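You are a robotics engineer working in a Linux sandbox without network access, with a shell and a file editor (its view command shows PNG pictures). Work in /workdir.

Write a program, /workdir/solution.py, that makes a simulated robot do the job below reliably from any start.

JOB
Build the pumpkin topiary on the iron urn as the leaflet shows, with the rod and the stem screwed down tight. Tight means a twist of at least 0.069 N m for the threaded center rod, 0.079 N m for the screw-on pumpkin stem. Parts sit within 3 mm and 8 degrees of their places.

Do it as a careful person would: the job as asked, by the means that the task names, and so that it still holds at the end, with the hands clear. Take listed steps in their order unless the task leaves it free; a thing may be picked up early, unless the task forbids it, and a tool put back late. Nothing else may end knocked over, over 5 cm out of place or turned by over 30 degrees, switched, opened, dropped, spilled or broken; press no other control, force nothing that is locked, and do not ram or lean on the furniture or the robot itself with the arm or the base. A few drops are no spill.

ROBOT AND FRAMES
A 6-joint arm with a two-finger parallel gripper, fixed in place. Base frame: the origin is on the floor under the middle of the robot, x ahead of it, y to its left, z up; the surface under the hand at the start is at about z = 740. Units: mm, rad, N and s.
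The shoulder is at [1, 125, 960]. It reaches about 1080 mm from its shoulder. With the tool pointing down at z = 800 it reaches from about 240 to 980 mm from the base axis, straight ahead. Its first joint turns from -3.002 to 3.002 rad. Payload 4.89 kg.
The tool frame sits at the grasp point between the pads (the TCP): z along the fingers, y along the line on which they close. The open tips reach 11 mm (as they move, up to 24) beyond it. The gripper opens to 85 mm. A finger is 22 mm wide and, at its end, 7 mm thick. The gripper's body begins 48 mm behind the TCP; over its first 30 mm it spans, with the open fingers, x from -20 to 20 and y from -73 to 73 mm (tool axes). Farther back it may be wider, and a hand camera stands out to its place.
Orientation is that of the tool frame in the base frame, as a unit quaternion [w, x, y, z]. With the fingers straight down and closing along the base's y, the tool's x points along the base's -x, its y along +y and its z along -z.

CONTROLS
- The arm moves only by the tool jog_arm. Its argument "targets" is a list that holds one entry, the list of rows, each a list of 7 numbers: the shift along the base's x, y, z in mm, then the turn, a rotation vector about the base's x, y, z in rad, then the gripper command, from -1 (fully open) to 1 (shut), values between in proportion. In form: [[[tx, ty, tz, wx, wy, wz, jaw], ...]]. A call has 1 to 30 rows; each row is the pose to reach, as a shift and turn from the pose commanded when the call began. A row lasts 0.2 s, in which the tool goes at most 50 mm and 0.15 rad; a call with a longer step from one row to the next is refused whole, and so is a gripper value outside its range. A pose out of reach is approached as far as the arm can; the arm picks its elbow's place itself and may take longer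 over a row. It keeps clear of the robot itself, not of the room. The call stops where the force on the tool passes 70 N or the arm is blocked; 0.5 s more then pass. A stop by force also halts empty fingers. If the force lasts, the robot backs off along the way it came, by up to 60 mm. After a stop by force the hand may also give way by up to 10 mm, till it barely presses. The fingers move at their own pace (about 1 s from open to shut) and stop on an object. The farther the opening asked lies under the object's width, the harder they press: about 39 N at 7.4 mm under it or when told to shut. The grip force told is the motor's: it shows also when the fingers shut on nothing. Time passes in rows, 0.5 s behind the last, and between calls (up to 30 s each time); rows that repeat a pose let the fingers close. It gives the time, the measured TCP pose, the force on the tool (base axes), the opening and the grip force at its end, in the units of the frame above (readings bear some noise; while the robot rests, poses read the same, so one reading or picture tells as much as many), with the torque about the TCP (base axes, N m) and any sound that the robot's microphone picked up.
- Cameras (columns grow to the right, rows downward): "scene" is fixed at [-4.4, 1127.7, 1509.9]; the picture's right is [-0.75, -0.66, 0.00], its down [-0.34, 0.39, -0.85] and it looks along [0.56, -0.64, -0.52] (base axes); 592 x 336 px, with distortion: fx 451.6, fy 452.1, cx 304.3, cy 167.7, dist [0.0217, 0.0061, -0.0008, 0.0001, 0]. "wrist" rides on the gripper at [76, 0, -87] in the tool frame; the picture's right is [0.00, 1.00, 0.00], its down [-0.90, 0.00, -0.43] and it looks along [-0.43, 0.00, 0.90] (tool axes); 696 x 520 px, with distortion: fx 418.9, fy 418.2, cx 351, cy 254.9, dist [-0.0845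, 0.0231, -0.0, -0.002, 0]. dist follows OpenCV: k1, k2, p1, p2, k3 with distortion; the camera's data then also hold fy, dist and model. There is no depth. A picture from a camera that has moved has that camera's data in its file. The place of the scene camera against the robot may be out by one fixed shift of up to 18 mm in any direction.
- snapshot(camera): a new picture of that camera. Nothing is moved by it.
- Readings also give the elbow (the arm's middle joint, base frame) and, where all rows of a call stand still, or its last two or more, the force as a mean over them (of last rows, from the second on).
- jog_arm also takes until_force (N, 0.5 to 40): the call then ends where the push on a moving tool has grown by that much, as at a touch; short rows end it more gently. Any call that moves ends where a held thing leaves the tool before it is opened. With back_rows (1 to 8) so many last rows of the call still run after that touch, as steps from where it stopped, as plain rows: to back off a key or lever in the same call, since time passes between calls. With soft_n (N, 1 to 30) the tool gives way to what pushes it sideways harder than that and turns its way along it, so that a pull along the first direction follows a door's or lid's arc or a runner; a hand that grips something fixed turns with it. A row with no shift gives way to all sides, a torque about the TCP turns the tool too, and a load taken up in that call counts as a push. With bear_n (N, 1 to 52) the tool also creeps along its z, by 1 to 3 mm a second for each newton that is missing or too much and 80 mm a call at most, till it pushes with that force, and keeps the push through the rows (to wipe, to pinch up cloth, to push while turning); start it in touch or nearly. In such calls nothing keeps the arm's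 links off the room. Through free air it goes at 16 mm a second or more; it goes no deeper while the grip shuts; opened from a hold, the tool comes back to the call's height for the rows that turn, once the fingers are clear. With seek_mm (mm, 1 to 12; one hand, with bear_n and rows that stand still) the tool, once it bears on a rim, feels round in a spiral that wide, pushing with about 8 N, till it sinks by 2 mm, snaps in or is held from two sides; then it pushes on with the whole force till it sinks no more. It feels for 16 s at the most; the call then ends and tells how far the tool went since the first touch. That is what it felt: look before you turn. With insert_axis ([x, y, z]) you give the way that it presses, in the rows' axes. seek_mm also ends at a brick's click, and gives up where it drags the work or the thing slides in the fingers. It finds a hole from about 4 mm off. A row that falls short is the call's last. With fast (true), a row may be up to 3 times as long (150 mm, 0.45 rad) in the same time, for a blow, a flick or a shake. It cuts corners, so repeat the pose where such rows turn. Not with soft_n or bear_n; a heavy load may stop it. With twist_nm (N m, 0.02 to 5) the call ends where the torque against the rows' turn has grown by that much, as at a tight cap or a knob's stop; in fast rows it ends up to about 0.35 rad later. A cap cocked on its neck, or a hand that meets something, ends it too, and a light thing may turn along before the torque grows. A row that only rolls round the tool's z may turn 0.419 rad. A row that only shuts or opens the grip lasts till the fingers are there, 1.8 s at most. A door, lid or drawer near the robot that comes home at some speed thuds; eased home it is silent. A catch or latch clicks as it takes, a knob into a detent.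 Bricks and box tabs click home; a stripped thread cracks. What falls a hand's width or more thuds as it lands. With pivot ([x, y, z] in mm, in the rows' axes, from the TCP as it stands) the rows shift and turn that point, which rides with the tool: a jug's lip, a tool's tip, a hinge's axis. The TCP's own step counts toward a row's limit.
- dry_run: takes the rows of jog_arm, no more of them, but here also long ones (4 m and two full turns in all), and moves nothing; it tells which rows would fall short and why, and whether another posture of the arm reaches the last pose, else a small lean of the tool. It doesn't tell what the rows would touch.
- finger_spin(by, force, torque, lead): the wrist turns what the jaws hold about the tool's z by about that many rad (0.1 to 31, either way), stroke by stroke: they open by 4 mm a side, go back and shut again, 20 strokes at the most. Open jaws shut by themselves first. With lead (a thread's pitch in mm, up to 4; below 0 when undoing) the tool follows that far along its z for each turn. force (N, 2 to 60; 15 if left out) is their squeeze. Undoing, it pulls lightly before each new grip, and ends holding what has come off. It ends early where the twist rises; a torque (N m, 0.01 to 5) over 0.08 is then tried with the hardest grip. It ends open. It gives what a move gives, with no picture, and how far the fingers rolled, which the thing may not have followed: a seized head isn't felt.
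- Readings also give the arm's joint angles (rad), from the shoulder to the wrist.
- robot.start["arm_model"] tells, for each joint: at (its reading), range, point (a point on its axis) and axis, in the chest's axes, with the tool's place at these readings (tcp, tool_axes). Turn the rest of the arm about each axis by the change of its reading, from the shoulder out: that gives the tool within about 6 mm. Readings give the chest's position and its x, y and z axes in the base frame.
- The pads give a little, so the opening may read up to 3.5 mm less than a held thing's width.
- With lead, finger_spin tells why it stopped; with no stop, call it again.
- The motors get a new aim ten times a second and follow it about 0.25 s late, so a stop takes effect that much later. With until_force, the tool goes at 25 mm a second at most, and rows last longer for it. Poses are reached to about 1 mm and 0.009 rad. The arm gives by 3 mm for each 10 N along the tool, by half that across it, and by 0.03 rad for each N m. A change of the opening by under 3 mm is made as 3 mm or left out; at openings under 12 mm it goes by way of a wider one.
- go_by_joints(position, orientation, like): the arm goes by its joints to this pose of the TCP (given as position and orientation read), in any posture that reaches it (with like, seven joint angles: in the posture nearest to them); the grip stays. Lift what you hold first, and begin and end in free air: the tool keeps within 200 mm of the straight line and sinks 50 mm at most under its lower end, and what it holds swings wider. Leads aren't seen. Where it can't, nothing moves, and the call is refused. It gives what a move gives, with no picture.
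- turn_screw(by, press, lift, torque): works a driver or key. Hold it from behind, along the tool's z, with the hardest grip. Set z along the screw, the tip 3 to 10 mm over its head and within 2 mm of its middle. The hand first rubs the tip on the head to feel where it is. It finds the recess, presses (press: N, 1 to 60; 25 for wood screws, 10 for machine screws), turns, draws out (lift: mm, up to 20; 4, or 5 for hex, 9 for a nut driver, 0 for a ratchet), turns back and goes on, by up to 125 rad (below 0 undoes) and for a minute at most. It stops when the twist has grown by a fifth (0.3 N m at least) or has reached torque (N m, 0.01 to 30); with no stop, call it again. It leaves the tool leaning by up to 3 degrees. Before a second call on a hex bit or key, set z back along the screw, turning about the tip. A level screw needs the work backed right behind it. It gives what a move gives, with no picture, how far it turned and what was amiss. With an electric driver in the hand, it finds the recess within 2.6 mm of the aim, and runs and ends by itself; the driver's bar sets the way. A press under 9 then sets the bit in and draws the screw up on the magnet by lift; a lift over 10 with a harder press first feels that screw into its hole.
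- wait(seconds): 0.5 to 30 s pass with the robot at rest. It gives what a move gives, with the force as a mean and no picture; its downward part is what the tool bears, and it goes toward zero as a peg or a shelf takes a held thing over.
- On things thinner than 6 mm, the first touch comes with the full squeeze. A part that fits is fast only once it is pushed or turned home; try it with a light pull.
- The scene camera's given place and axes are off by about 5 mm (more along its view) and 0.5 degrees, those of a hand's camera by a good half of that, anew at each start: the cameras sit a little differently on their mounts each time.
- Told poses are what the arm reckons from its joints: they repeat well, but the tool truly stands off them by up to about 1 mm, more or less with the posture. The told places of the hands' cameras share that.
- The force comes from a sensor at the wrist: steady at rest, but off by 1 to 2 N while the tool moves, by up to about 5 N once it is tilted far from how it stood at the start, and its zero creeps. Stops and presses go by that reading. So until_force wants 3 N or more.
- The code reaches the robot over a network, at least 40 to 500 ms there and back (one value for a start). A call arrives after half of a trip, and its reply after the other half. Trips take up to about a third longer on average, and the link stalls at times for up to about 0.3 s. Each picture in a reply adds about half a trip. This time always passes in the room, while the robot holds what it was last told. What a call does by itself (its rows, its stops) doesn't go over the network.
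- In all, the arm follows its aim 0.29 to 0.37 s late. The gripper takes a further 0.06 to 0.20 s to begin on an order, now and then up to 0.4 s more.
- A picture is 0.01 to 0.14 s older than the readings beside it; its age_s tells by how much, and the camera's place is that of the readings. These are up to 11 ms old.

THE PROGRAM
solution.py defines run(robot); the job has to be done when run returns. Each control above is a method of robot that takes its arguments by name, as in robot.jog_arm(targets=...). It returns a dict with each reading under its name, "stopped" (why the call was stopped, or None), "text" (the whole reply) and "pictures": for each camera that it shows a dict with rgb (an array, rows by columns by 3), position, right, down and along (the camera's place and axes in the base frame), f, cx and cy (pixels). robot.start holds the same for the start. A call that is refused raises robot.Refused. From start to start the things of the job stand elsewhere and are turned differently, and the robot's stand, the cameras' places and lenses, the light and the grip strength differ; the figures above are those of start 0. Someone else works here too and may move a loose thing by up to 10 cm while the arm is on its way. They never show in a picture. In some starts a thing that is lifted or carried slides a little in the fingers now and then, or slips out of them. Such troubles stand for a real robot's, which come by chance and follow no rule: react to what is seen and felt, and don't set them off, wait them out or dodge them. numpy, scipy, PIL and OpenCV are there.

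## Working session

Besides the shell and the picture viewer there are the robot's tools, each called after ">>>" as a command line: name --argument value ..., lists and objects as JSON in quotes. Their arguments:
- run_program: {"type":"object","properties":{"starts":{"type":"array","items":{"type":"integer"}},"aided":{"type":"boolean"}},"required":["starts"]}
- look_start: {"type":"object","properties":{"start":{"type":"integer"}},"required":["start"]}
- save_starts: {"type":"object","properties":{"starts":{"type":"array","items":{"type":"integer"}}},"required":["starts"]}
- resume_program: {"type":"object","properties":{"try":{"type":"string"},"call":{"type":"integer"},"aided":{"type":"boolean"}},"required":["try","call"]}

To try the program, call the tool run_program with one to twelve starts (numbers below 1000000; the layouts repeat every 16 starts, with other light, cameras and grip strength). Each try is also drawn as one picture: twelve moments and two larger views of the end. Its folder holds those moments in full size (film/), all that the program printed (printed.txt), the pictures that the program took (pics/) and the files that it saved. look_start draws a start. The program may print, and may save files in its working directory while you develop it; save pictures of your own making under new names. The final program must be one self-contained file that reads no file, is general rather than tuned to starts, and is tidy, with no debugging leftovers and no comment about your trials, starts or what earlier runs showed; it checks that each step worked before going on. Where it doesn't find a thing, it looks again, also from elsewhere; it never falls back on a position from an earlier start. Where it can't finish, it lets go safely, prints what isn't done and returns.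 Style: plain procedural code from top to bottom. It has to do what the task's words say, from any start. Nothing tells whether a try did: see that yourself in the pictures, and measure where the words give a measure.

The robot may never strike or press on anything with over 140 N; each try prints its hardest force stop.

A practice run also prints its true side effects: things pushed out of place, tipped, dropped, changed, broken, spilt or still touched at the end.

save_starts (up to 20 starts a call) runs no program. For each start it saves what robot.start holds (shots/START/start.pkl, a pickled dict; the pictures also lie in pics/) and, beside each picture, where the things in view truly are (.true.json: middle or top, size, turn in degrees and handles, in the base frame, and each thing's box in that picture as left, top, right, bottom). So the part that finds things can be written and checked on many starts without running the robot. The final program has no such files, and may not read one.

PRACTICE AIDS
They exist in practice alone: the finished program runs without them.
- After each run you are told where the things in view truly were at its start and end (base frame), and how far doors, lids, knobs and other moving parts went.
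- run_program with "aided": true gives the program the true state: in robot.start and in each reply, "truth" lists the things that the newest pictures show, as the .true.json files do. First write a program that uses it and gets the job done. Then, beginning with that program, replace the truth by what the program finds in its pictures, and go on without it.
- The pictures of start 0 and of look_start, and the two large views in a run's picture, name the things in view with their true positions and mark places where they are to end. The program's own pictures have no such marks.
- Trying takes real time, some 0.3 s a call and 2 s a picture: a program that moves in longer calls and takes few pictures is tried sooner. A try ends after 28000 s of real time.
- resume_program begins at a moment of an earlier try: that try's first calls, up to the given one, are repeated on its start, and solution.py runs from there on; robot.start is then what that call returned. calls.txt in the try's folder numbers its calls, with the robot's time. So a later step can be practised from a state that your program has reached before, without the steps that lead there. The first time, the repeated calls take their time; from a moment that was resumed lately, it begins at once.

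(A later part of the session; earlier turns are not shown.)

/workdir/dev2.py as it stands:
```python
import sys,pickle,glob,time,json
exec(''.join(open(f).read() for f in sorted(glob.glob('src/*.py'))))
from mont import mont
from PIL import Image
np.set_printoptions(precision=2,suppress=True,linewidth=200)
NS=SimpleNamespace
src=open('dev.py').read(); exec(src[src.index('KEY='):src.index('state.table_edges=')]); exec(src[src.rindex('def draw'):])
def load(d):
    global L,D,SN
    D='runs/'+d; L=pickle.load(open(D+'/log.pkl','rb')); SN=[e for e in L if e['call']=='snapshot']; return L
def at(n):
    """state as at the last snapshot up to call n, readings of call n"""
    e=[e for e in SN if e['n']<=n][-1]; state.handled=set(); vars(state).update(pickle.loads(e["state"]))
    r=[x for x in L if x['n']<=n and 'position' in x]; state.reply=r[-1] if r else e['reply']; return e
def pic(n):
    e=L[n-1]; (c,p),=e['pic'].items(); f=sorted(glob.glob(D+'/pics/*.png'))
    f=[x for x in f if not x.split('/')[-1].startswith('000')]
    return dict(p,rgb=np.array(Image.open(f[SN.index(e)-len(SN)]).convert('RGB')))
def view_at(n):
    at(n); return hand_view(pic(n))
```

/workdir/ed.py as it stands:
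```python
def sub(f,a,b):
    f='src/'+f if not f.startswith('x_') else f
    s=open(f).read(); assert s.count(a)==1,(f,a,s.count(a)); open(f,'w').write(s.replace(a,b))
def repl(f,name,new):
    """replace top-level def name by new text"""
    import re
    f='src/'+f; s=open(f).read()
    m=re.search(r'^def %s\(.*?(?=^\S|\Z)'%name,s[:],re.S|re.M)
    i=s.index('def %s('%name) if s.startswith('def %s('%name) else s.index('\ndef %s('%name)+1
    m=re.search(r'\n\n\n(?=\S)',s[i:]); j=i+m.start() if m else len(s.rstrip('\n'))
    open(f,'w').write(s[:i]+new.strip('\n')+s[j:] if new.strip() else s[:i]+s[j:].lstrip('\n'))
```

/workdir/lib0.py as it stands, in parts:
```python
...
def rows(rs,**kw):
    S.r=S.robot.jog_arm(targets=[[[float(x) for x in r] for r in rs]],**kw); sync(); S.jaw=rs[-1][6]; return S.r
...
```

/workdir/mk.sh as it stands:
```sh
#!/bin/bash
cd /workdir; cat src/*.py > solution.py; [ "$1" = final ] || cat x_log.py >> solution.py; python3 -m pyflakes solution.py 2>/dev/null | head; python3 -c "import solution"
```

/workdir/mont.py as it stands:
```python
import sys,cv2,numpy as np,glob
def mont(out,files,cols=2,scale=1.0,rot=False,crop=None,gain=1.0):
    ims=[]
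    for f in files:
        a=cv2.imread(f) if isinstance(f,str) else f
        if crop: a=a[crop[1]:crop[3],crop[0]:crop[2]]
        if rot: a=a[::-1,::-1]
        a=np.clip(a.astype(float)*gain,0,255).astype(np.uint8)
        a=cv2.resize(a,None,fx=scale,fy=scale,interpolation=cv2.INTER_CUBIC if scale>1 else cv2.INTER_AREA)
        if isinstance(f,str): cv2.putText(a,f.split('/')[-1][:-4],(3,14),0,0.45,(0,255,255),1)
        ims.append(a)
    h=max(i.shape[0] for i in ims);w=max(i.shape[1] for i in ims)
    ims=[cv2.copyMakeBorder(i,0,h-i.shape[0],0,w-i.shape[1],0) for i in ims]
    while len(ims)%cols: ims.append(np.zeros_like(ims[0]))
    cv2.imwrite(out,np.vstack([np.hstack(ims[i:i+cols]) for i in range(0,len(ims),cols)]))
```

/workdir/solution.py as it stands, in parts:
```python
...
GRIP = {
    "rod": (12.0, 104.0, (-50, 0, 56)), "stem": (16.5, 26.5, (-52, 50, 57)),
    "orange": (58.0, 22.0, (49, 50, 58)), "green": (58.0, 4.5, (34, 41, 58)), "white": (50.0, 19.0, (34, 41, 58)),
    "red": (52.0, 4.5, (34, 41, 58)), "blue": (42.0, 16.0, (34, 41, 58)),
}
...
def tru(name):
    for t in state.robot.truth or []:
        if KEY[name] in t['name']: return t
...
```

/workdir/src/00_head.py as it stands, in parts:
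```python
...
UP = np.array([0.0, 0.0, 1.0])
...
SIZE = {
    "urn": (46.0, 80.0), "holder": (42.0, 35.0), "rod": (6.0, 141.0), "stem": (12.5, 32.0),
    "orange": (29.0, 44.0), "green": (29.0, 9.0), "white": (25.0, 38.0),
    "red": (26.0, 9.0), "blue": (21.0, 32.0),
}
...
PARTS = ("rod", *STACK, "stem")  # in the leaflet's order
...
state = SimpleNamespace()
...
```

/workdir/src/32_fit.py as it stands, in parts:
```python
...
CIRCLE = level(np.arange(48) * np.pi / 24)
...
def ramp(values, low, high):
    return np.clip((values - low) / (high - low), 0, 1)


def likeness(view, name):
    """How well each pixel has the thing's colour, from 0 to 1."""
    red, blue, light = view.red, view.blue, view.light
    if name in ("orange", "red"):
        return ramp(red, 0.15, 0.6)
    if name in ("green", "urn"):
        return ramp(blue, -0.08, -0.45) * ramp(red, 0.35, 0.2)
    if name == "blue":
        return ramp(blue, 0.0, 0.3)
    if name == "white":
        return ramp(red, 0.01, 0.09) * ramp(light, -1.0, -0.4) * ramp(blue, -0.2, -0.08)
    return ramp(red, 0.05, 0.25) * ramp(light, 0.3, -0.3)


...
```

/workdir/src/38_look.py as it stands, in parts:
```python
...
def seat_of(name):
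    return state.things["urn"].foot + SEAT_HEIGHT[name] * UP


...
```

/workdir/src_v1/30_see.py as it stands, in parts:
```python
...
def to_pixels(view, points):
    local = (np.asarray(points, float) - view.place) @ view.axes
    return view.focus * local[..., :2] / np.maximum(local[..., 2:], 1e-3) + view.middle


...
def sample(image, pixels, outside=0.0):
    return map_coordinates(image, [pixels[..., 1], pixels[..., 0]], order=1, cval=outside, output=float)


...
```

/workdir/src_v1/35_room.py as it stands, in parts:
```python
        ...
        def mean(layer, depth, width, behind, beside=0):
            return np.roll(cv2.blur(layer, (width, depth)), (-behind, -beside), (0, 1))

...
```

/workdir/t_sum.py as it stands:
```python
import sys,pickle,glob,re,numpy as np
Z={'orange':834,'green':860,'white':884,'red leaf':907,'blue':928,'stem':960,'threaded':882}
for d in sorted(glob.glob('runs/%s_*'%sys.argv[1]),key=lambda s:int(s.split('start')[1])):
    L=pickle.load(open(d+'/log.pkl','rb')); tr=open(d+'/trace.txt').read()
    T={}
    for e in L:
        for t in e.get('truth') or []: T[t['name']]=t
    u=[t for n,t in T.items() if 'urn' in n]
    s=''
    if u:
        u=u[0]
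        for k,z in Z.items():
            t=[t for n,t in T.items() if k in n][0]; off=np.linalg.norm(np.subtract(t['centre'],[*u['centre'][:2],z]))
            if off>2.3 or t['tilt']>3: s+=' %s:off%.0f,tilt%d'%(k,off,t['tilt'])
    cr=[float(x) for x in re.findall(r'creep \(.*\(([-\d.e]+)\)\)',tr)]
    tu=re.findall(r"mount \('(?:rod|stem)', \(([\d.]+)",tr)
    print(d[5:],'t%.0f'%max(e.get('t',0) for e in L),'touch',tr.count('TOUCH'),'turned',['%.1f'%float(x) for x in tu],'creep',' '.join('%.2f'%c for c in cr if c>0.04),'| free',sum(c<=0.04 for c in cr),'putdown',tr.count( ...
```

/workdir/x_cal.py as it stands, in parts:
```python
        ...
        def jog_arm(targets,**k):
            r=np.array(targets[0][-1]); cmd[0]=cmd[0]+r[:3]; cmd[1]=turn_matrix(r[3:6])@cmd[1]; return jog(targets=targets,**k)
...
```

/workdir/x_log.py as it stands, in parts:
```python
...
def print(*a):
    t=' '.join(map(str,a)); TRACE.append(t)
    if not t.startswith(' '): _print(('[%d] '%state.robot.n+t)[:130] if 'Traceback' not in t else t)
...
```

>>> run_program --starts '[16,17,18,19,20,22,23,24,25,26,27,28]' --aided true

```text
start 16: the program ran to its end; ended at 734 s after 325 calls; force stops 0; side effects: none; picture: runs/029_start16/film.png
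truly, at the start (base frame, mm): cast iron urn middle [655.0, 389.0, 780.0], turned 179.0 degrees; large orange stacking pumpkin middle [715.0, 553.0, 762.0], turned -163.0 degrees; green leaf collar middle [711.0, 74.0, 744.0], turned -53.0 degrees; medium white stacking pumpkin middle [854.0, 77.0, 759.0], turned 33.0 degrees; red leaf collar middle [816.0, 498.0, 744.0], turned -83.0 degrees; small blue stacking pumpkin middle [687.0, 664.0, 756.0], turned -15.0 degrees; threaded center rod middle [739.0, 191.0, 815.0], turned -96.0 degrees; screw-on pumpkin stem middle [563.0, 254.0, 750.0], turned -100.0 degrees
truly, at the end (base frame, mm): cast iron urn middle [656.0, 392.0, 780.0], turned 172.0 degrees; large orange stacking pumpkin middle [656.0, 391.0, 834.0], turned -148.0 degrees; green leaf collar middle [656.0, 391.0, 860.0], turned -49.0 degrees; medium white stacking pumpkin middle [656.0, 391.0, 884.0], turned -62.0 degrees; red leaf collar middle [656.0, 391.0, 907.0], turned -38.0 degrees; small blue stacking pumpkin middle [656.0, 391.0, 928.0], turned 13.0 degrees; screw-on pumpkin stem middle [656.0, 392.0, 960.0], turned -90.0 degrees; rod holder middle [739.0, 191.0, 757.0], turned -96.0 degrees

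start 17: the program ran to its end; ended at 741 s after 326 calls; force stops 0; side effects: none; picture: runs/029_start17/film.png
truly, at the start (base frame, mm): cast iron urn middle [624.0, 531.0, 780.0], turned 105.0 degrees; large orange stacking pumpkin middle [817.0, 699.0, 762.0], turned -25.0 degrees; green leaf collar middle [774.0, 480.0, 744.0], turned 58.0 degrees; medium white stacking pumpkin middle [809.0, 269.0, 759.0], turned -163.0 degrees; red leaf collar middle [565.0, 308.0, 744.0], turned -50.0 degrees; small blue stacking pumpkin middle [759.0, 578.0, 756.0], turned -75.0 degrees; threaded center rod middle [720.0, 287.0, 815.0], turned -71.0 degrees; screw-on pumpkin stem middle [648.0, 437.0, 750.0], turned -147.0 degrees; rod holder middle [720.0, 287.0, 757.0], turned -71.0 degrees
truly, at the end (base frame, mm): cast iron urn middle [624.0, 531.0, 780.0], turned 105.0 degrees; large orange stacking pumpkin middle [625.0, 531.0, 834.0], turned 34.0 degrees; green leaf collar middle [624.0, 531.0, 860.0], turned 83.0 degrees; medium white stacking pumpkin middle [624.0, 531.0, 884.0], turned -78.0 degrees; red leaf collar middle [624.0, 531.0, 907.0], turned -123.0 degrees; small blue stacking pumpkin middle [624.0, 531.0, 928.0], turned -36.0 degrees; screw-on pumpkin stem middle [624.0, 531.0, 960.0], turned 130.0 degrees
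[149] setback: the white pumpkin did not come up

start 18: the program ran to its end; ended at 668 s after 308 calls; force stops 0; side effects: none; picture: runs/029_start18/film.png
truly, at the start (base frame, mm): cast iron urn middle [719.0, -323.0, 780.0], turned 177.0 degrees; large orange stacking pumpkin middle [922.0, -162.0, 762.0], turned 139.0 degrees; green leaf collar middle [494.0, -523.0, 744.0], turned 52.0 degrees; medium white stacking pumpkin middle [668.0, -624.0, 759.0], turned 42.0 degrees; red leaf collar middle [575.0, -260.0, 744.0], turned -127.0 degrees; small blue stacking pumpkin middle [658.0, -185.0, 756.0], turned -99.0 degrees; threaded center rod middle [673.0, -466.0, 815.0], turned -136.0 degrees; screw-on pumpkin stem middle [509.0, -400.0, 750.0], turned 0.0 degrees
truly, at the end (base frame, mm): cast iron urn middle [719.0, -322.0, 780.0], turned 176.0 degrees; large orange stacking pumpkin middle [719.0, -322.0, 834.0], turned 124.0 degrees; green leaf collar middle [719.0, -322.0, 860.0], turned 102.0 degrees; medium white stacking pumpkin middle [719.0, -322.0, 884.0], turned 27.0 degrees; red leaf collar middle [719.0, -322.0, 907.0], turned -102.0 degrees; small blue stacking pumpkin middle [719.0, -322.0, 928.0], turned -90.0 degrees; screw-on pumpkin stem middle [719.0, -322.0, 960.0], turned -139.0 degrees; rod holder middle [673.0, -466.0, 757.0], turned -136.0 degrees; topiary leaflet middle [975.0, -451.0, 873.0], turned -130.0 degrees

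start 19: the program ran to its end; ended at 654 s after 302 calls; force stops 0; side effects: none; picture: runs/029_start19/film.png
truly, at the start (base frame, mm): cast iron urn middle [511.0, 432.0, 780.0], turned -122.0 degrees; large orange stacking pumpkin middle [622.0, 570.0, 762.0], turned -142.0 degrees; green leaf collar middle [637.0, 172.0, 744.0], turned 16.0 degrees; medium white stacking pumpkin middle [548.0, 270.0, 759.0], turned -80.0 degrees; red leaf collar middle [833.0, 620.0, 744.0], turned 35.0 degrees; small blue stacking pumpkin middle [673.0, 387.0, 756.0], turned -108.0 degrees; threaded center rod middle [689.0, 266.0, 815.0], turned -97.0 degrees; screw-on pumpkin stem middle [531.0, 165.0, 750.0], turned -61.0 degrees
truly, at the end (base frame, mm): cast iron urn middle [510.0, 432.0, 780.0], turned -122.0 degrees; large orange stacking pumpkin middle [511.0, 431.0, 834.0], turned -112.0 degrees; green leaf collar middle [511.0, 431.0, 860.0], turned 25.0 degrees; medium white stacking pumpkin middle [511.0, 432.0, 884.0], turned -82.0 degrees; red leaf collar middle [511.0, 432.0, 907.0], turned 174.0 degrees; small blue stacking pumpkin middle [511.0, 432.0, 928.0], turned -140.0 degrees; screw-on pumpkin stem middle [510.0, 432.0, 960.0], turned -76.0 degrees

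start 20: the program ran to its end; ended at 691 s after 302 calls; force stops 0; side effects: none; picture: runs/029_start20/film.png
truly, at the start (base frame, mm): cast iron urn middle [524.0, 262.0, 780.0], turned -111.0 degrees; large orange stacking pumpkin middle [633.0, 563.0, 762.0], turned 40.0 degrees; green leaf collar middle [674.0, -2.0, 744.0], turned 133.0 degrees; medium white stacking pumpkin middle [757.0, 286.0, 759.0], turned -68.0 degrees; red leaf collar middle [675.0, 316.0, 744.0], turned 108.0 degrees; small blue stacking pumpkin middle [611.0, 464.0, 756.0], turned -52.0 degrees; threaded center rod middle [752.0, 132.0, 815.0], turned -110.0 degrees; screw-on pumpkin stem middle [605.0, 111.0, 750.0], turned 89.0 degrees; rod holder middle [752.0, 132.0, 757.0], turned -110.0 degrees; topiary leaflet middle [942.0, 216.0, 873.0], turned -86.0 degrees
truly, at the end (base frame, mm): cast iron urn middle [524.0, 262.0, 780.0], turned -111.0 degrees; large orange stacking pumpkin middle [524.0, 263.0, 834.0], turned 19.0 degrees; green leaf collar middle [524.0, 262.0, 860.0], turned 175.0 degrees; medium white stacking pumpkin middle [525.0, 263.0, 884.0], turned -123.0 degrees; red leaf collar middle [525.0, 263.0, 907.0], turned 67.0 degrees; small blue stacking pumpkin middle [525.0, 263.0, 928.0], turned 0.0 degrees; screw-on pumpkin stem middle [524.0, 262.0, 960.0], turned -108.0 degrees

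start 22: the program ran to its end; ended at 727 s after 316 calls; force stops 0; side effects: none; picture: runs/029_start22/film.png
truly, at the start (base frame, mm): cast iron urn middle [731.0, 350.0, 780.0], turned -70.0 degrees; large orange stacking pumpkin middle [838.0, 493.0, 762.0], turned -175.0 degrees; green leaf collar middle [802.0, -8.0, 744.0], turned 21.0 degrees; medium white stacking pumpkin middle [617.0, 219.0, 759.0], turned 131.0 degrees; red leaf collar middle [743.0, 499.0, 744.0], turned -34.0 degrees; small blue stacking pumpkin middle [653.0, 472.0, 756.0], turned 163.0 degrees; threaded center rod middle [713.0, 92.0, 815.0], turned -111.0 degrees; screw-on pumpkin stem middle [853.0, 320.0, 750.0], turned 21.0 degrees
truly, at the end (base frame, mm): cast iron urn middle [730.0, 350.0, 780.0], turned -72.0 degrees; large orange stacking pumpkin middle [730.0, 351.0, 834.0], turned -165.0 degrees; green leaf collar middle [731.0, 351.0, 860.0], turned 45.0 degrees; medium white stacking pumpkin middle [730.0, 350.0, 884.0], turned 85.0 degrees; red leaf collar middle [729.0, 351.0, 907.0], turned -65.0 degrees; small blue stacking pumpkin middle [730.0, 351.0, 928.0], turned 147.0 degrees; screw-on pumpkin stem middle [730.0, 350.0, 960.0], turned -91.0 degrees; topiary leaflet middle [995.0, 268.0, 873.0], turned -90.0 degrees

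start 23: the program ran to its end; ended at 709 s after 315 calls; force stops 0; side effects: none; picture: runs/029_start23/film.png
truly, at the start (base frame, mm): cast iron urn middle [647.0, 196.0, 780.0], turned -159.0 degrees; large orange stacking pumpkin middle [811.0, 337.0, 762.0], turned -76.0 degrees; green leaf collar middle [640.0, 379.0, 744.0], turned 10.0 degrees; medium white stacking pumpkin middle [819.0, 573.0, 759.0], turned -123.0 degrees; red leaf collar middle [866.0, 433.0, 744.0], turned -138.0 degrees; small blue stacking pumpkin middle [710.0, 596.0, 756.0], turned 115.0 degrees; threaded center rod middle [803.0, 190.0, 815.0], turned -83.0 degrees; screw-on pumpkin stem middle [897.0, 349.0, 750.0], turned 22.0 degrees
truly, at the end (base frame, mm): cast iron urn middle [647.0, 197.0, 780.0], turned -159.0 degrees; large orange stacking pumpkin middle [647.0, 197.0, 834.0], turned -138.0 degrees; green leaf collar middle [647.0, 197.0, 860.0], turned -34.0 degrees; medium white stacking pumpkin middle [648.0, 197.0, 884.0], turned 107.0 degrees; red leaf collar middle [647.0, 197.0, 907.0], turned -53.0 degrees; small blue stacking pumpkin middle [648.0, 197.0, 928.0], turned -171.0 degrees; screw-on pumpkin stem middle [647.0, 197.0, 960.0], turned 50.0 degrees; rod holder middle [803.0, 190.0, 757.0], turned -83.0 degrees

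start 24: the program ran to its end; ended at 749 s after 305 calls; force stops 0; side effects: none; picture: runs/029_start24/film.png
truly, at the start (base frame, mm): cast iron urn middle [541.0, 303.0, 780.0], turned -65.0 degrees; large orange stacking pumpkin middle [857.0, 665.0, 762.0], turned 163.0 degrees; green leaf collar middle [491.0, 181.0, 744.0], turned 110.0 degrees; medium white stacking pumpkin middle [706.0, 130.0, 759.0], turned -18.0 degrees; red leaf collar middle [748.0, 607.0, 744.0], turned 128.0 degrees; small blue stacking pumpkin middle [566.0, 428.0, 756.0], turned 65.0 degrees; threaded center rod middle [800.0, 388.0, 815.0], turned -101.0 degrees; screw-on pumpkin stem middle [800.0, 238.0, 750.0], turned 94.0 degrees
truly, at the end (base frame, mm): cast iron urn middle [599.0, 255.0, 780.0], turned -68.0 degrees; large orange stacking pumpkin middle [599.0, 255.0, 834.0], turned 18.0 degrees; green leaf collar middle [599.0, 254.0, 860.0], turned 79.0 degrees; medium white stacking pumpkin middle [599.0, 254.0, 884.0], turned 6.0 degrees; red leaf collar middle [598.0, 255.0, 907.0], turned 19.0 degrees; small blue stacking pumpkin middle [598.0, 254.0, 928.0], turned 21.0 degrees; screw-on pumpkin stem middle [599.0, 255.0, 960.0], turned 61.0 degrees

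start 25: the program ran to its end; ended at 936 s after 368 calls; force stops 0; side effects: none; picture: runs/029_start25/film.png
truly, at the start (base frame, mm): cast iron urn middle [755.0, 549.0, 780.0], turned 85.0 degrees; large orange stacking pumpkin middle [866.0, 630.0, 762.0], turned 122.0 degrees; green leaf collar middle [734.0, 342.0, 744.0], turned -99.0 degrees; medium white stacking pumpkin middle [906.0, 399.0, 759.0], turned -149.0 degrees; red leaf collar middle [615.0, 614.0, 744.0], turned -62.0 degrees; small blue stacking pumpkin middle [561.0, 469.0, 756.0], turned 22.0 degrees; threaded center rod middle [869.0, 283.0, 815.0], turned -65.0 degrees; screw-on pumpkin stem middle [618.0, 348.0, 750.0], turned -154.0 degrees
truly, at the end (base frame, mm): cast iron urn middle [753.0, 548.0, 780.0], turned 83.0 degrees; large orange stacking pumpkin middle [752.0, 548.0, 834.0], turned 117.0 degrees; green leaf collar middle [752.0, 548.0, 860.0], turned -127.0 degrees; medium white stacking pumpkin middle [752.0, 549.0, 884.0], turned -142.0 degrees; red leaf collar middle [752.0, 549.0, 907.0], turned -51.0 degrees; small blue stacking pumpkin middle [753.0, 548.0, 928.0], turned 70.0 degrees; screw-on pumpkin stem middle [753.0, 548.0, 960.0], turned 114.0 degrees

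start 26: the program ran to its end; ended at 701 s after 312 calls; force stops 0; side effects: none; picture: runs/029_start26/film.png
truly, at the start (base frame, mm): cast iron urn middle [717.0, 517.0, 780.0], turned -103.0 degrees; large orange stacking pumpkin middle [744.0, 649.0, 762.0], turned 81.0 degrees; green leaf collar middle [524.0, 296.0, 744.0], turned -51.0 degrees; medium white stacking pumpkin middle [713.0, 71.0, 759.0], turned -20.0 degrees; red leaf collar middle [582.0, 409.0, 744.0], turned 109.0 degrees; small blue stacking pumpkin middle [818.0, 359.0, 756.0], turned 42.0 degrees; threaded center rod middle [701.0, 247.0, 815.0], turned -122.0 degrees; screw-on pumpkin stem middle [495.0, 197.0, 750.0], turned 108.0 degrees
truly, at the end (base frame, mm): cast iron urn middle [716.0, 518.0, 780.0], turned -106.0 degrees; large orange stacking pumpkin middle [716.0, 519.0, 834.0], turned 81.0 degrees; green leaf collar middle [715.0, 519.0, 860.0], turned 19.0 degrees; medium white stacking pumpkin middle [716.0, 519.0, 884.0], turned 60.0 degrees; red leaf collar middle [716.0, 519.0, 907.0], turned 149.0 degrees; small blue stacking pumpkin middle [716.0, 519.0, 928.0], turned 66.0 degrees; screw-on pumpkin stem middle [716.0, 518.0, 960.0], turned -115.0 degrees; topiary leaflet middle [973.0, 388.0, 873.0], turned -91.0 degrees; rod holder middle [701.0, 247.0, 757.0], turned -122.0 degrees
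[163] setback: the white pumpkin is not on the rod
[174] setback: the red collar is not between the pads

start 27: the program ran to its end; ended at 668 s after 293 calls; force stops 0; side effects: none; picture: runs/029_start27/film.png
truly, at the start (base frame, mm): cast iron urn middle [728.0, 362.0, 780.0], turned -124.0 degrees; large orange stacking pumpkin middle [627.0, 582.0, 762.0], turned -127.0 degrees; green leaf collar middle [701.0, -80.0, 744.0], turned -138.0 degrees; medium white stacking pumpkin middle [688.0, 209.0, 759.0], turned 29.0 degrees; red leaf collar middle [676.0, 490.0, 744.0], turned 6.0 degrees; small blue stacking pumpkin middle [845.0, 432.0, 756.0], turned -120.0 degrees; threaded center rod middle [803.0, 156.0, 815.0], turned -123.0 degrees; screw-on pumpkin stem middle [868.0, 264.0, 750.0], turned 146.0 degrees
truly, at the end (base frame, mm): cast iron urn middle [727.0, 362.0, 780.0], turned -125.0 degrees; large orange stacking pumpkin middle [727.0, 362.0, 834.0], turned -148.0 degrees; green leaf collar middle [727.0, 362.0, 860.0], turned -78.0 degrees; medium white stacking pumpkin middle [727.0, 362.0, 884.0], turned 33.0 degrees; red leaf collar middle [727.0, 363.0, 907.0], turned -14.0 degrees; small blue stacking pumpkin middle [727.0, 362.0, 928.0], turned -93.0 degrees; screw-on pumpkin stem middle [727.0, 362.0, 960.0], turned 163.0 degrees; rod holder middle [803.0, 156.0, 757.0], turned -123.0 degrees

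start 28: the program ran to its end; ended at 790 s after 304 calls; force stops 0; side effects: none; picture: runs/029_start28/film.png
truly, at the start (base frame, mm): cast iron urn middle [404.0, -724.0, 780.0], turned -73.0 degrees; large orange stacking pumpkin middle [697.0, -721.0, 762.0], turned 175.0 degrees; green leaf collar middle [294.0, -498.0, 744.0], turned 95.0 degrees; medium white stacking pumpkin middle [86.0, -828.0, 759.0], turned -103.0 degrees; red leaf collar middle [502.0, -601.0, 744.0], turned -44.0 degrees; small blue stacking pumpkin middle [531.0, -813.0, 756.0], turned 150.0 degrees; threaded center rod middle [214.0, -758.0, 815.0], turned -151.0 degrees; screw-on pumpkin stem middle [387.0, -606.0, 750.0], turned 165.0 degrees; rod holder middle [214.0, -758.0, 757.0], turned -151.0 degrees
truly, at the end (base frame, mm): cast iron urn middle [404.0, -724.0, 780.0], turned -73.0 degrees; large orange stacking pumpkin middle [404.0, -723.0, 834.0], turned 147.0 degrees; green leaf collar middle [404.0, -723.0, 860.0], turned 145.0 degrees; medium white stacking pumpkin middle [404.0, -724.0, 884.0], turned -78.0 degrees; red leaf collar middle [404.0, -723.0, 907.0], turned -56.0 degrees; small blue stacking pumpkin middle [404.0, -724.0, 928.0], turned 107.0 degrees; screw-on pumpkin stem middle [404.0, -724.0, 960.0], turned 64.0 degrees; rod holder middle [214.0, -758.0, 757.0], turned -151.0 degrees; topiary leaflet middle [527.0, -1003.0, 873.0], turned -175.0 degrees
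```

```bash
cd /workdir; python3 t_sum.py 029
```

```text
029_start16 t734 touch 12 turned ['38.2', '38.5'] creep 0.12 0.12 0.15 | free 0 putdown 0 
029_start17 t741 touch 12 turned ['37.9', '38.5'] creep 0.12 0.13 | free 0 putdown 1 
029_start18 t668 touch 17 turned ['38.1', '38.3'] creep 0.12 0.13 | free 0 putdown 0 
029_start19 t654 touch 12 turned ['37.7', '38.4'] creep 0.12 0.13 | free 0 putdown 0 
029_start20 t691 touch 15 turned ['37.9', '38.6'] creep 0.12 0.13 | free 0 putdown 0 
029_start22 t727 touch 12 turned ['38.0', '38.4'] creep 0.12 0.13 | free 0 putdown 1 
029_start23 t709 touch 12 turned ['38.0', '38.5'] creep 0.12 0.13 | free 0 putdown 1 
029_start24 t749 touch 12 turned ['37.6', '38.4'] creep 0.12 0.13 | free 0 putdown 0 
029_start25 t936 touch 12 turned ['37.8', '38.7'] creep 0.12 0.13 | free 0 putdown 1 
029_start26 t701 touch 11 turned ['37.9', '38.5'] creep 0.13 0.13 | free 0 putdown 0 
029_start27 t668 touch 11 turned ['38.0', '38.2'] creep 0.12 0.13 | free 0 putdown 0 
029_start28 t790 touch 13 turned ['38.0', '38.2'] creep 0.12 0.13 | free 0 putdown 1 
```

```bash
cd /workdir && grep -n -B5 -A5 'setback:' runs/029_start26/trace.txt | cut -c1-170; cat > t3.py <<'E'
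exec(open('dev2.py').read())
load('029_start26')
ns=[e['n'] for e in SN if 160<=e['n']<=180 and 'wrist' in e['pic']]
print(ns)
mont('v/a.png',[pic(n)['rgb'][...,::-1].copy() for n in ns[:4]],2,0.8,gain=1.2)
for e in L[168:176]: print(e['n'],e.get('position'),e.get('opening'),[t['centre'] for t in e['truth'] or [] if 'red' in t['name'][:4]])
E
python3 t3.py
```

```text
45-  [156] t352 check_hold ((0.2), ([-0.42,  0.06,  0.38]), ([ 0.65,  0.  , -0.76]), 'err [ 0.33 -0.07 -0.52] tilt 0')
46-  [157] t354 carry_over ('white', 'h0 t41')
47-      [160] t364 stopped in row 11: TOUCH [710.4, 519.3, 890.2] F [-1.7, 0.2, -0.9] T 0.03
48-     foot over seat [ 0.33  0.01 -0.46]
49-  [163] mount raised Setback('the white pumpkin is not on the rod')
50:setback: the white pumpkin is not on the rod
51-  [168] t374 find_urn ((0.3), ([715.4, 519.1, 740. ]), 'err [-0.6  0.1  0. ] tilt 0')
52-  [168] t374 mount ('white', (37.93287557265985), '==========')
53-  [171] t379 sight_again ('red', (([582.33, 409.02, 744.5 ]), ([0., 0., 1.]), (1.0), 'err [0.33 0.02 0.5 ] tilt 0'))
54-  [174] take raised Setback('the red collar is not between the pads')
55-  [174] mount raised Setback('the red collar is not between the pads')
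56:setback: the red collar is not between the pads
57-  [180] t394 sight_again ('red', (([653.45, 380.41, 744.5 ]), ([0., 0., 1.]), (0.9666666666666667), 'err [-0.55  0.41  0.5 ] tilt 0'))
58-  [180] t394 take ('red', False, 'h-75 t41', 74.5, None)
59-  [183] t397 sight_again ('red', (([654.61, 380.5 , 744.5 ]), ([0., 0., 1.]), (1.0), 'err [0.61 0.5  0.5 ] tilt 0'))
60-  [187] t405 take ('red', True, 'h-45 t41', 52.1, (([-12.91,  -0.  ,  22.59]), ([ 0.66,  0.  , -0.75])))
61-  [189] t407 find_urn ((0.1), ([715.33, 519.1 , 740.  ]), 'err [-0.67  0.1   0.  ] tilt 0')
[163, 168, 171, 180]
169 [642.0, 519.4, 1040.3] 73.9 [[582.0, 409.0, 744.0]]
170 [582.1, 414.3, 825.2] 73.9 [[582.0, 409.0, 744.0]]
171 None None [[582.0, 409.0, 744.0]]
172 [580.9, 414.3, 815.8] 73.9 [[582.0, 409.0, 744.0]]
173 [581.0, 414.1, 765.2] 73.9 [[654.0, 380.0, 744.0]]
174 [581.0, 414.2, 765.5] 0.0 [[654.0, 380.0, 744.0]]
175 [581.0, 414.2, 765.5] 0.0 [[654.0, 380.0, 744.0]]
176 [581.0, 414.5, 765.6] 16.0 [[654.0, 380.0, 744.0]]
```

View /workdir/v/a.png

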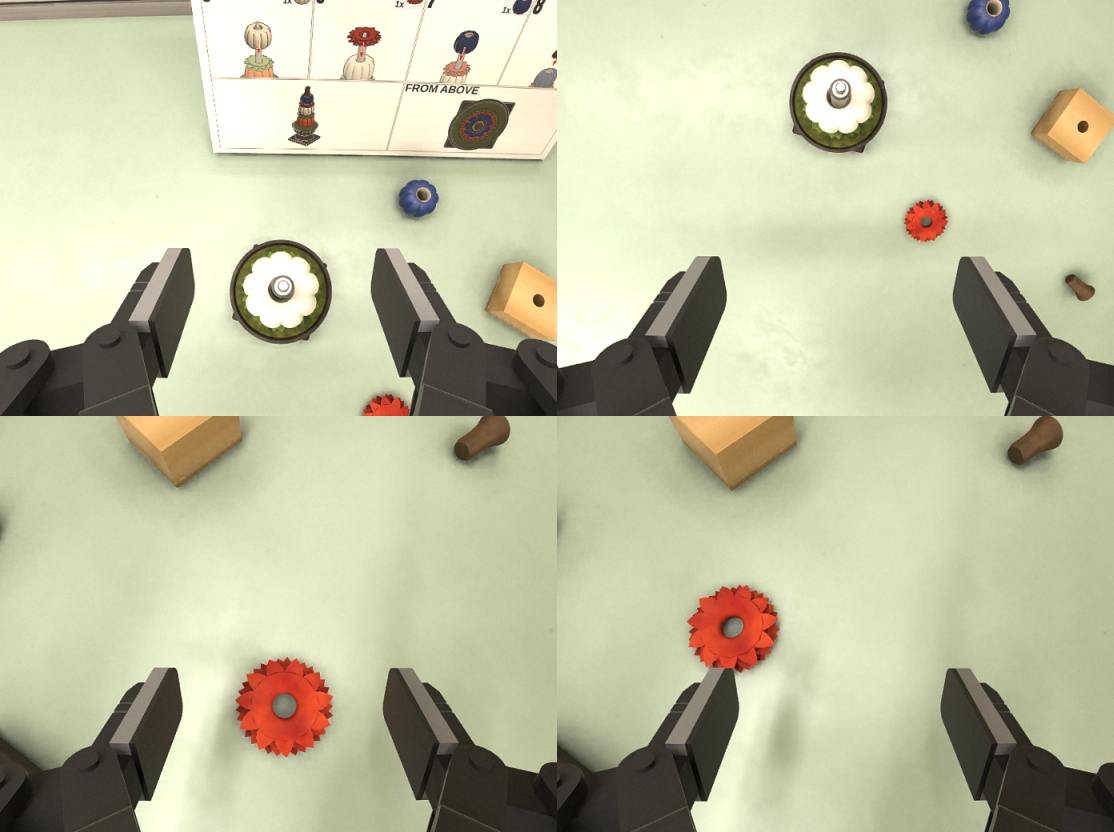

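```bash
cd /workdir && cat > t3.py <<'E'
exec(open('dev2.py').read())
for d in sorted(glob.glob('runs/029*')+glob.glob('runs/021*')):
    load(d[5:]); out=[]
    for e in SN:
        if 'thread_on' in e['stack'][-3:] and 'carry_over' not in e['stack']:
            v=view_at(e['n']); name=PARTS[len(state.mounted)]
            radius, height = SIZE[name]
            ring = to_pixels(v,seat_of(name) + height * UP + np.linspace(12, 0.75 * radius, 4)[:, None, None] * CIRCLE)
            out.append('%s %.2f'%(name[0],np.mean(sample(likeness(v, name), ring) > 0.5)))
            if name=='white': out.append('(%s r%.2f b%.2f l%.2f)'%([int(np.median(sample(v.rgb[...,c],ring))) for c in range(3)],*[np.median(sample(x,ring)) for x in (v.red,v.blue,v.light)]))
    print(d[5:],np.array(state.tint),*out)
E
python3 t3.py
```

```text
021_start1 [-0.01 -0.16] o 0.85 g 1.00 w 1.00 ([215, 193, 171] r0.11 b0.04 l0.20) r 1.00 b 1.00
021_start10 [-0.01 -0.16]
021_start11 [-0.08 -0.14] o 0.85 g 1.00 w 1.00 ([170, 162, 145] r0.12 b0.03 l0.03) r 1.00 b 1.00
021_start12 [-0.04 -0.15] o 0.84 g 1.00 w 1.00 ([180, 168, 147] r0.11 b0.03 l0.19) r 1.00 b 1.00
021_start13 [-0.06 -0.16] o 0.85 g 1.00 w 1.00 ([212, 198, 173] r0.12 b0.04 l0.03) r 1.00 b 1.00
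021_start14 [-0.03 -0.16] o 0.85 g 1.00 w 1.00 ([194, 177, 152] r0.12 b0.03 l-0.01) r 1.00 b 1.00
021_start15 [-0.06 -0.2 ] o 0.85 g 0.99 w 1.00 ([167, 157, 137] r0.11 b0.06 l0.24) r 1.00 b 1.00
021_start2 [-0.02 -0.17] o 0.86 g 1.00 w 1.00 ([169, 153, 132] r0.12 b0.03 l0.18) r 1.00 b 1.00
021_start7 [-0.03 -0.15] o 0.85 g 1.00 w 1.00 ([180, 164, 143] r0.13 b0.02 l0.05) r 1.00 b 1.00
021_start9 [-0.1  -0.18] o 0.84 g 1.00 w 1.00 ([186, 184, 163] r0.12 b0.06 l0.22) r 1.00 b 1.00
029_start16 [-0.02 -0.16] o 0.85 g 0.99 w 0.92 ([234, 210, 184] r0.12 b0.03 l-0.03) r 1.00 b 1.00
029_start17 [-0.03 -0.16] o 0.85 g 0.97 w 1.00 ([192, 176, 152] r0.12 b0.03 l0.00) r 1.00 b 1.00
029_start18 [-0.02 -0.15] o 0.84 g 0.96 w 1.00 ([175, 159, 141] r0.11 b0.04 l0.22) r 1.00 b 1.00
029_start19 [-0.07 -0.11] o 0.84 g 1.00 w 1.00 ([199, 189, 173] r0.12 b0.03 l-0.04) r 1.00 b 1.00
029_start20 [-0.02 -0.14] o 0.85 g 1.00 w 1.00 ([168, 150, 132] r0.12 b0.02 l-0.00) r 1.00 b 1.00
029_start22 [-0.08 -0.09] o 0.84 g 1.00 w 1.00 ([160, 154, 147] r0.11 b0.04 l0.07) r 1.00 b 1.00
029_start23 [-0.07 -0.12] o 0.86 g 0.98 w 1.00 ([147, 139, 124] r0.13 b0.02 l0.15) r 1.00 b 1.00
029_start24 [-0.02 -0.17] o 0.84 g 1.00 w 1.00 ([200, 181, 154] r0.11 b0.02 l0.05) r 1.00 b 1.00
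029_start25 [-0.04 -0.17] o 0.85 g 1.00 w 1.00 ([203, 189, 166] r0.11 b0.05 l0.20) r 1.00 b 1.00
029_start26 [-0.02 -0.15] o 0.84 g 1.00 w 0.52 ([254, 246, 217] r0.06 b0.04 l0.22) r 1.00 b 1.00
029_start27 [-0.07 -0.12] o 0.84 g 1.00 w 1.00 ([215, 204, 184] r0.12 b0.04 l0.13) r 1.00 b 1.00
029_start28 [-0.02 -0.2 ] o 0.84 g 1.00 w 1.00 ([221, 199, 171] r0.11 b0.05 l0.25) r 1.00 b 1.00
```

```bash
cd /workdir && cat > e1.py <<'E'
from ed import *
sub('32_fit.py','''    if name == "white":
        return ramp(red, 0.01, 0.09) * ramp(light, -1.0, -0.4) * ramp(blue, -0.2, -0.08)
''','''    if name == "white":
        overexposed = view.rgb[..., 0] > np.maximum(248, view.rgb[..., 1] - 2)
        return np.maximum(ramp(red, 0.01, 0.09), overexposed) * ramp(light, -1.0, -0.4) * ramp(blue, -0.2, -0.08)
''')
E
python3 e1.py; cat > t5.py <<'E'
import pickle,glob
for d in sorted(glob.glob('runs/0*')):
    try: L=pickle.load(open(d+'/log.pkl','rb'))
    except: continue
    if not isinstance(L,list) or not L or not isinstance(L[0],dict): continue
    t0=None; prev=85
    for e in L:
        if 'opening' not in e: continue
        if e['finger_force']>15 and e['opening']>8 and prev>e['opening']+5: t0=e['t']; w=e['opening']; p0=e['position']
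        if 'left the tool' in (e.get('stopped') or '') or (t0 and e['opening']<3 and prev>8 and e['t']-t0<40 and abs(prev-w)<4):
            print(d[5:],e['n'],'w',w,'dt %.1f'%(e['t']-t0),p0,e['position'],(e.get('stopped') or '')[:30])
        prev=e['opening']
E
python3 t5.py
```

```text
019_start3 215 w 16.7 dt 2.8 [549.3, 162.1, 766.6] [551.8, 197.2, 846.8] stopped in row 3: the held thi
019_start6 289 w 16.8 dt 2.8 [817.1, 206.3, 766.8] [816.7, 211.1, 847.5] stopped in row 3: the held thi
021_start10 119 w 57.2 dt 2.3 [739.6, 651.7, 765.7] [739.8, 651.3, 825.7] stopped in row 4: the held thi
021_start11 148 w 49.2 dt 1.6 [685.4, 204.7, 765.0] [685.2, 205.1, 825.0] stopped in row 4: the held thi
021_start11 236 w 16.8 dt 4.9 [852.0, 257.2, 767.2] [679.2, 264.4, 875.8] stopped in row 13: the held th
021_start7 27 w 11.9 dt 1.2 [803.5, 190.5, 859.7] [803.0, 190.4, 919.9] stopped in row 4: the held thi
027_start10 32 w 57.6 dt 2.0 [574.8, 568.8, 765.2] [574.8, 569.0, 825.8] stopped in row 4: the held thi
029_start17 149 w 49.2 dt 1.3 [804.6, 269.9, 765.3] [804.5, 269.9, 825.1] stopped in row 4: the held thi
```

```bash
cd /workdir && cat > x_drop.py <<'E'

# dev: inject drops
_rng=np.random.default_rng(); _plan={'left':None,'done':set()}
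_nh=note_held
def note_held(name,pose):
    _nh(name,pose); _plan['left']=None
    if name not in _plan['done'] and _rng.random()<0.75: _plan['left']=int(_rng.choice([2,3,3,4,6,8,10,13,16]))
    _plan['done'].add(name)
_send=send
def send(rows,**o):
    if state.held and _plan['left'] is not None and not o:
        k=_plan['left']
        if k<=len(rows):
            _plan['left']=None
            jaw=float(np.clip(1-2*(GRIP[state.held.name][0]+25)/85.2,-1,1))
            t=[[*map(float,s),*map(float,w),jaw if i>=k-3 else 1.0] for i,(s,w) in enumerate(rows[:k])]
            state.robot.jog_arm(targets=[t+t[-1:]]); state.reply=state.robot.jog_arm(targets=[[[0,0,0,0,0,0,1.0]]])
            print('  DROP',state.held.name,k,state.reply['position'],tru(state.held.name)); return 'dropped'
        _plan['left']-=len(rows)
    return _send(rows,**o)
_st=screw_tight
def screw_tight(name):
    if name=='rod': _st(name)
E
./mk.sh; cat x_drop.py >> solution.py
```

```text
(no output)
```

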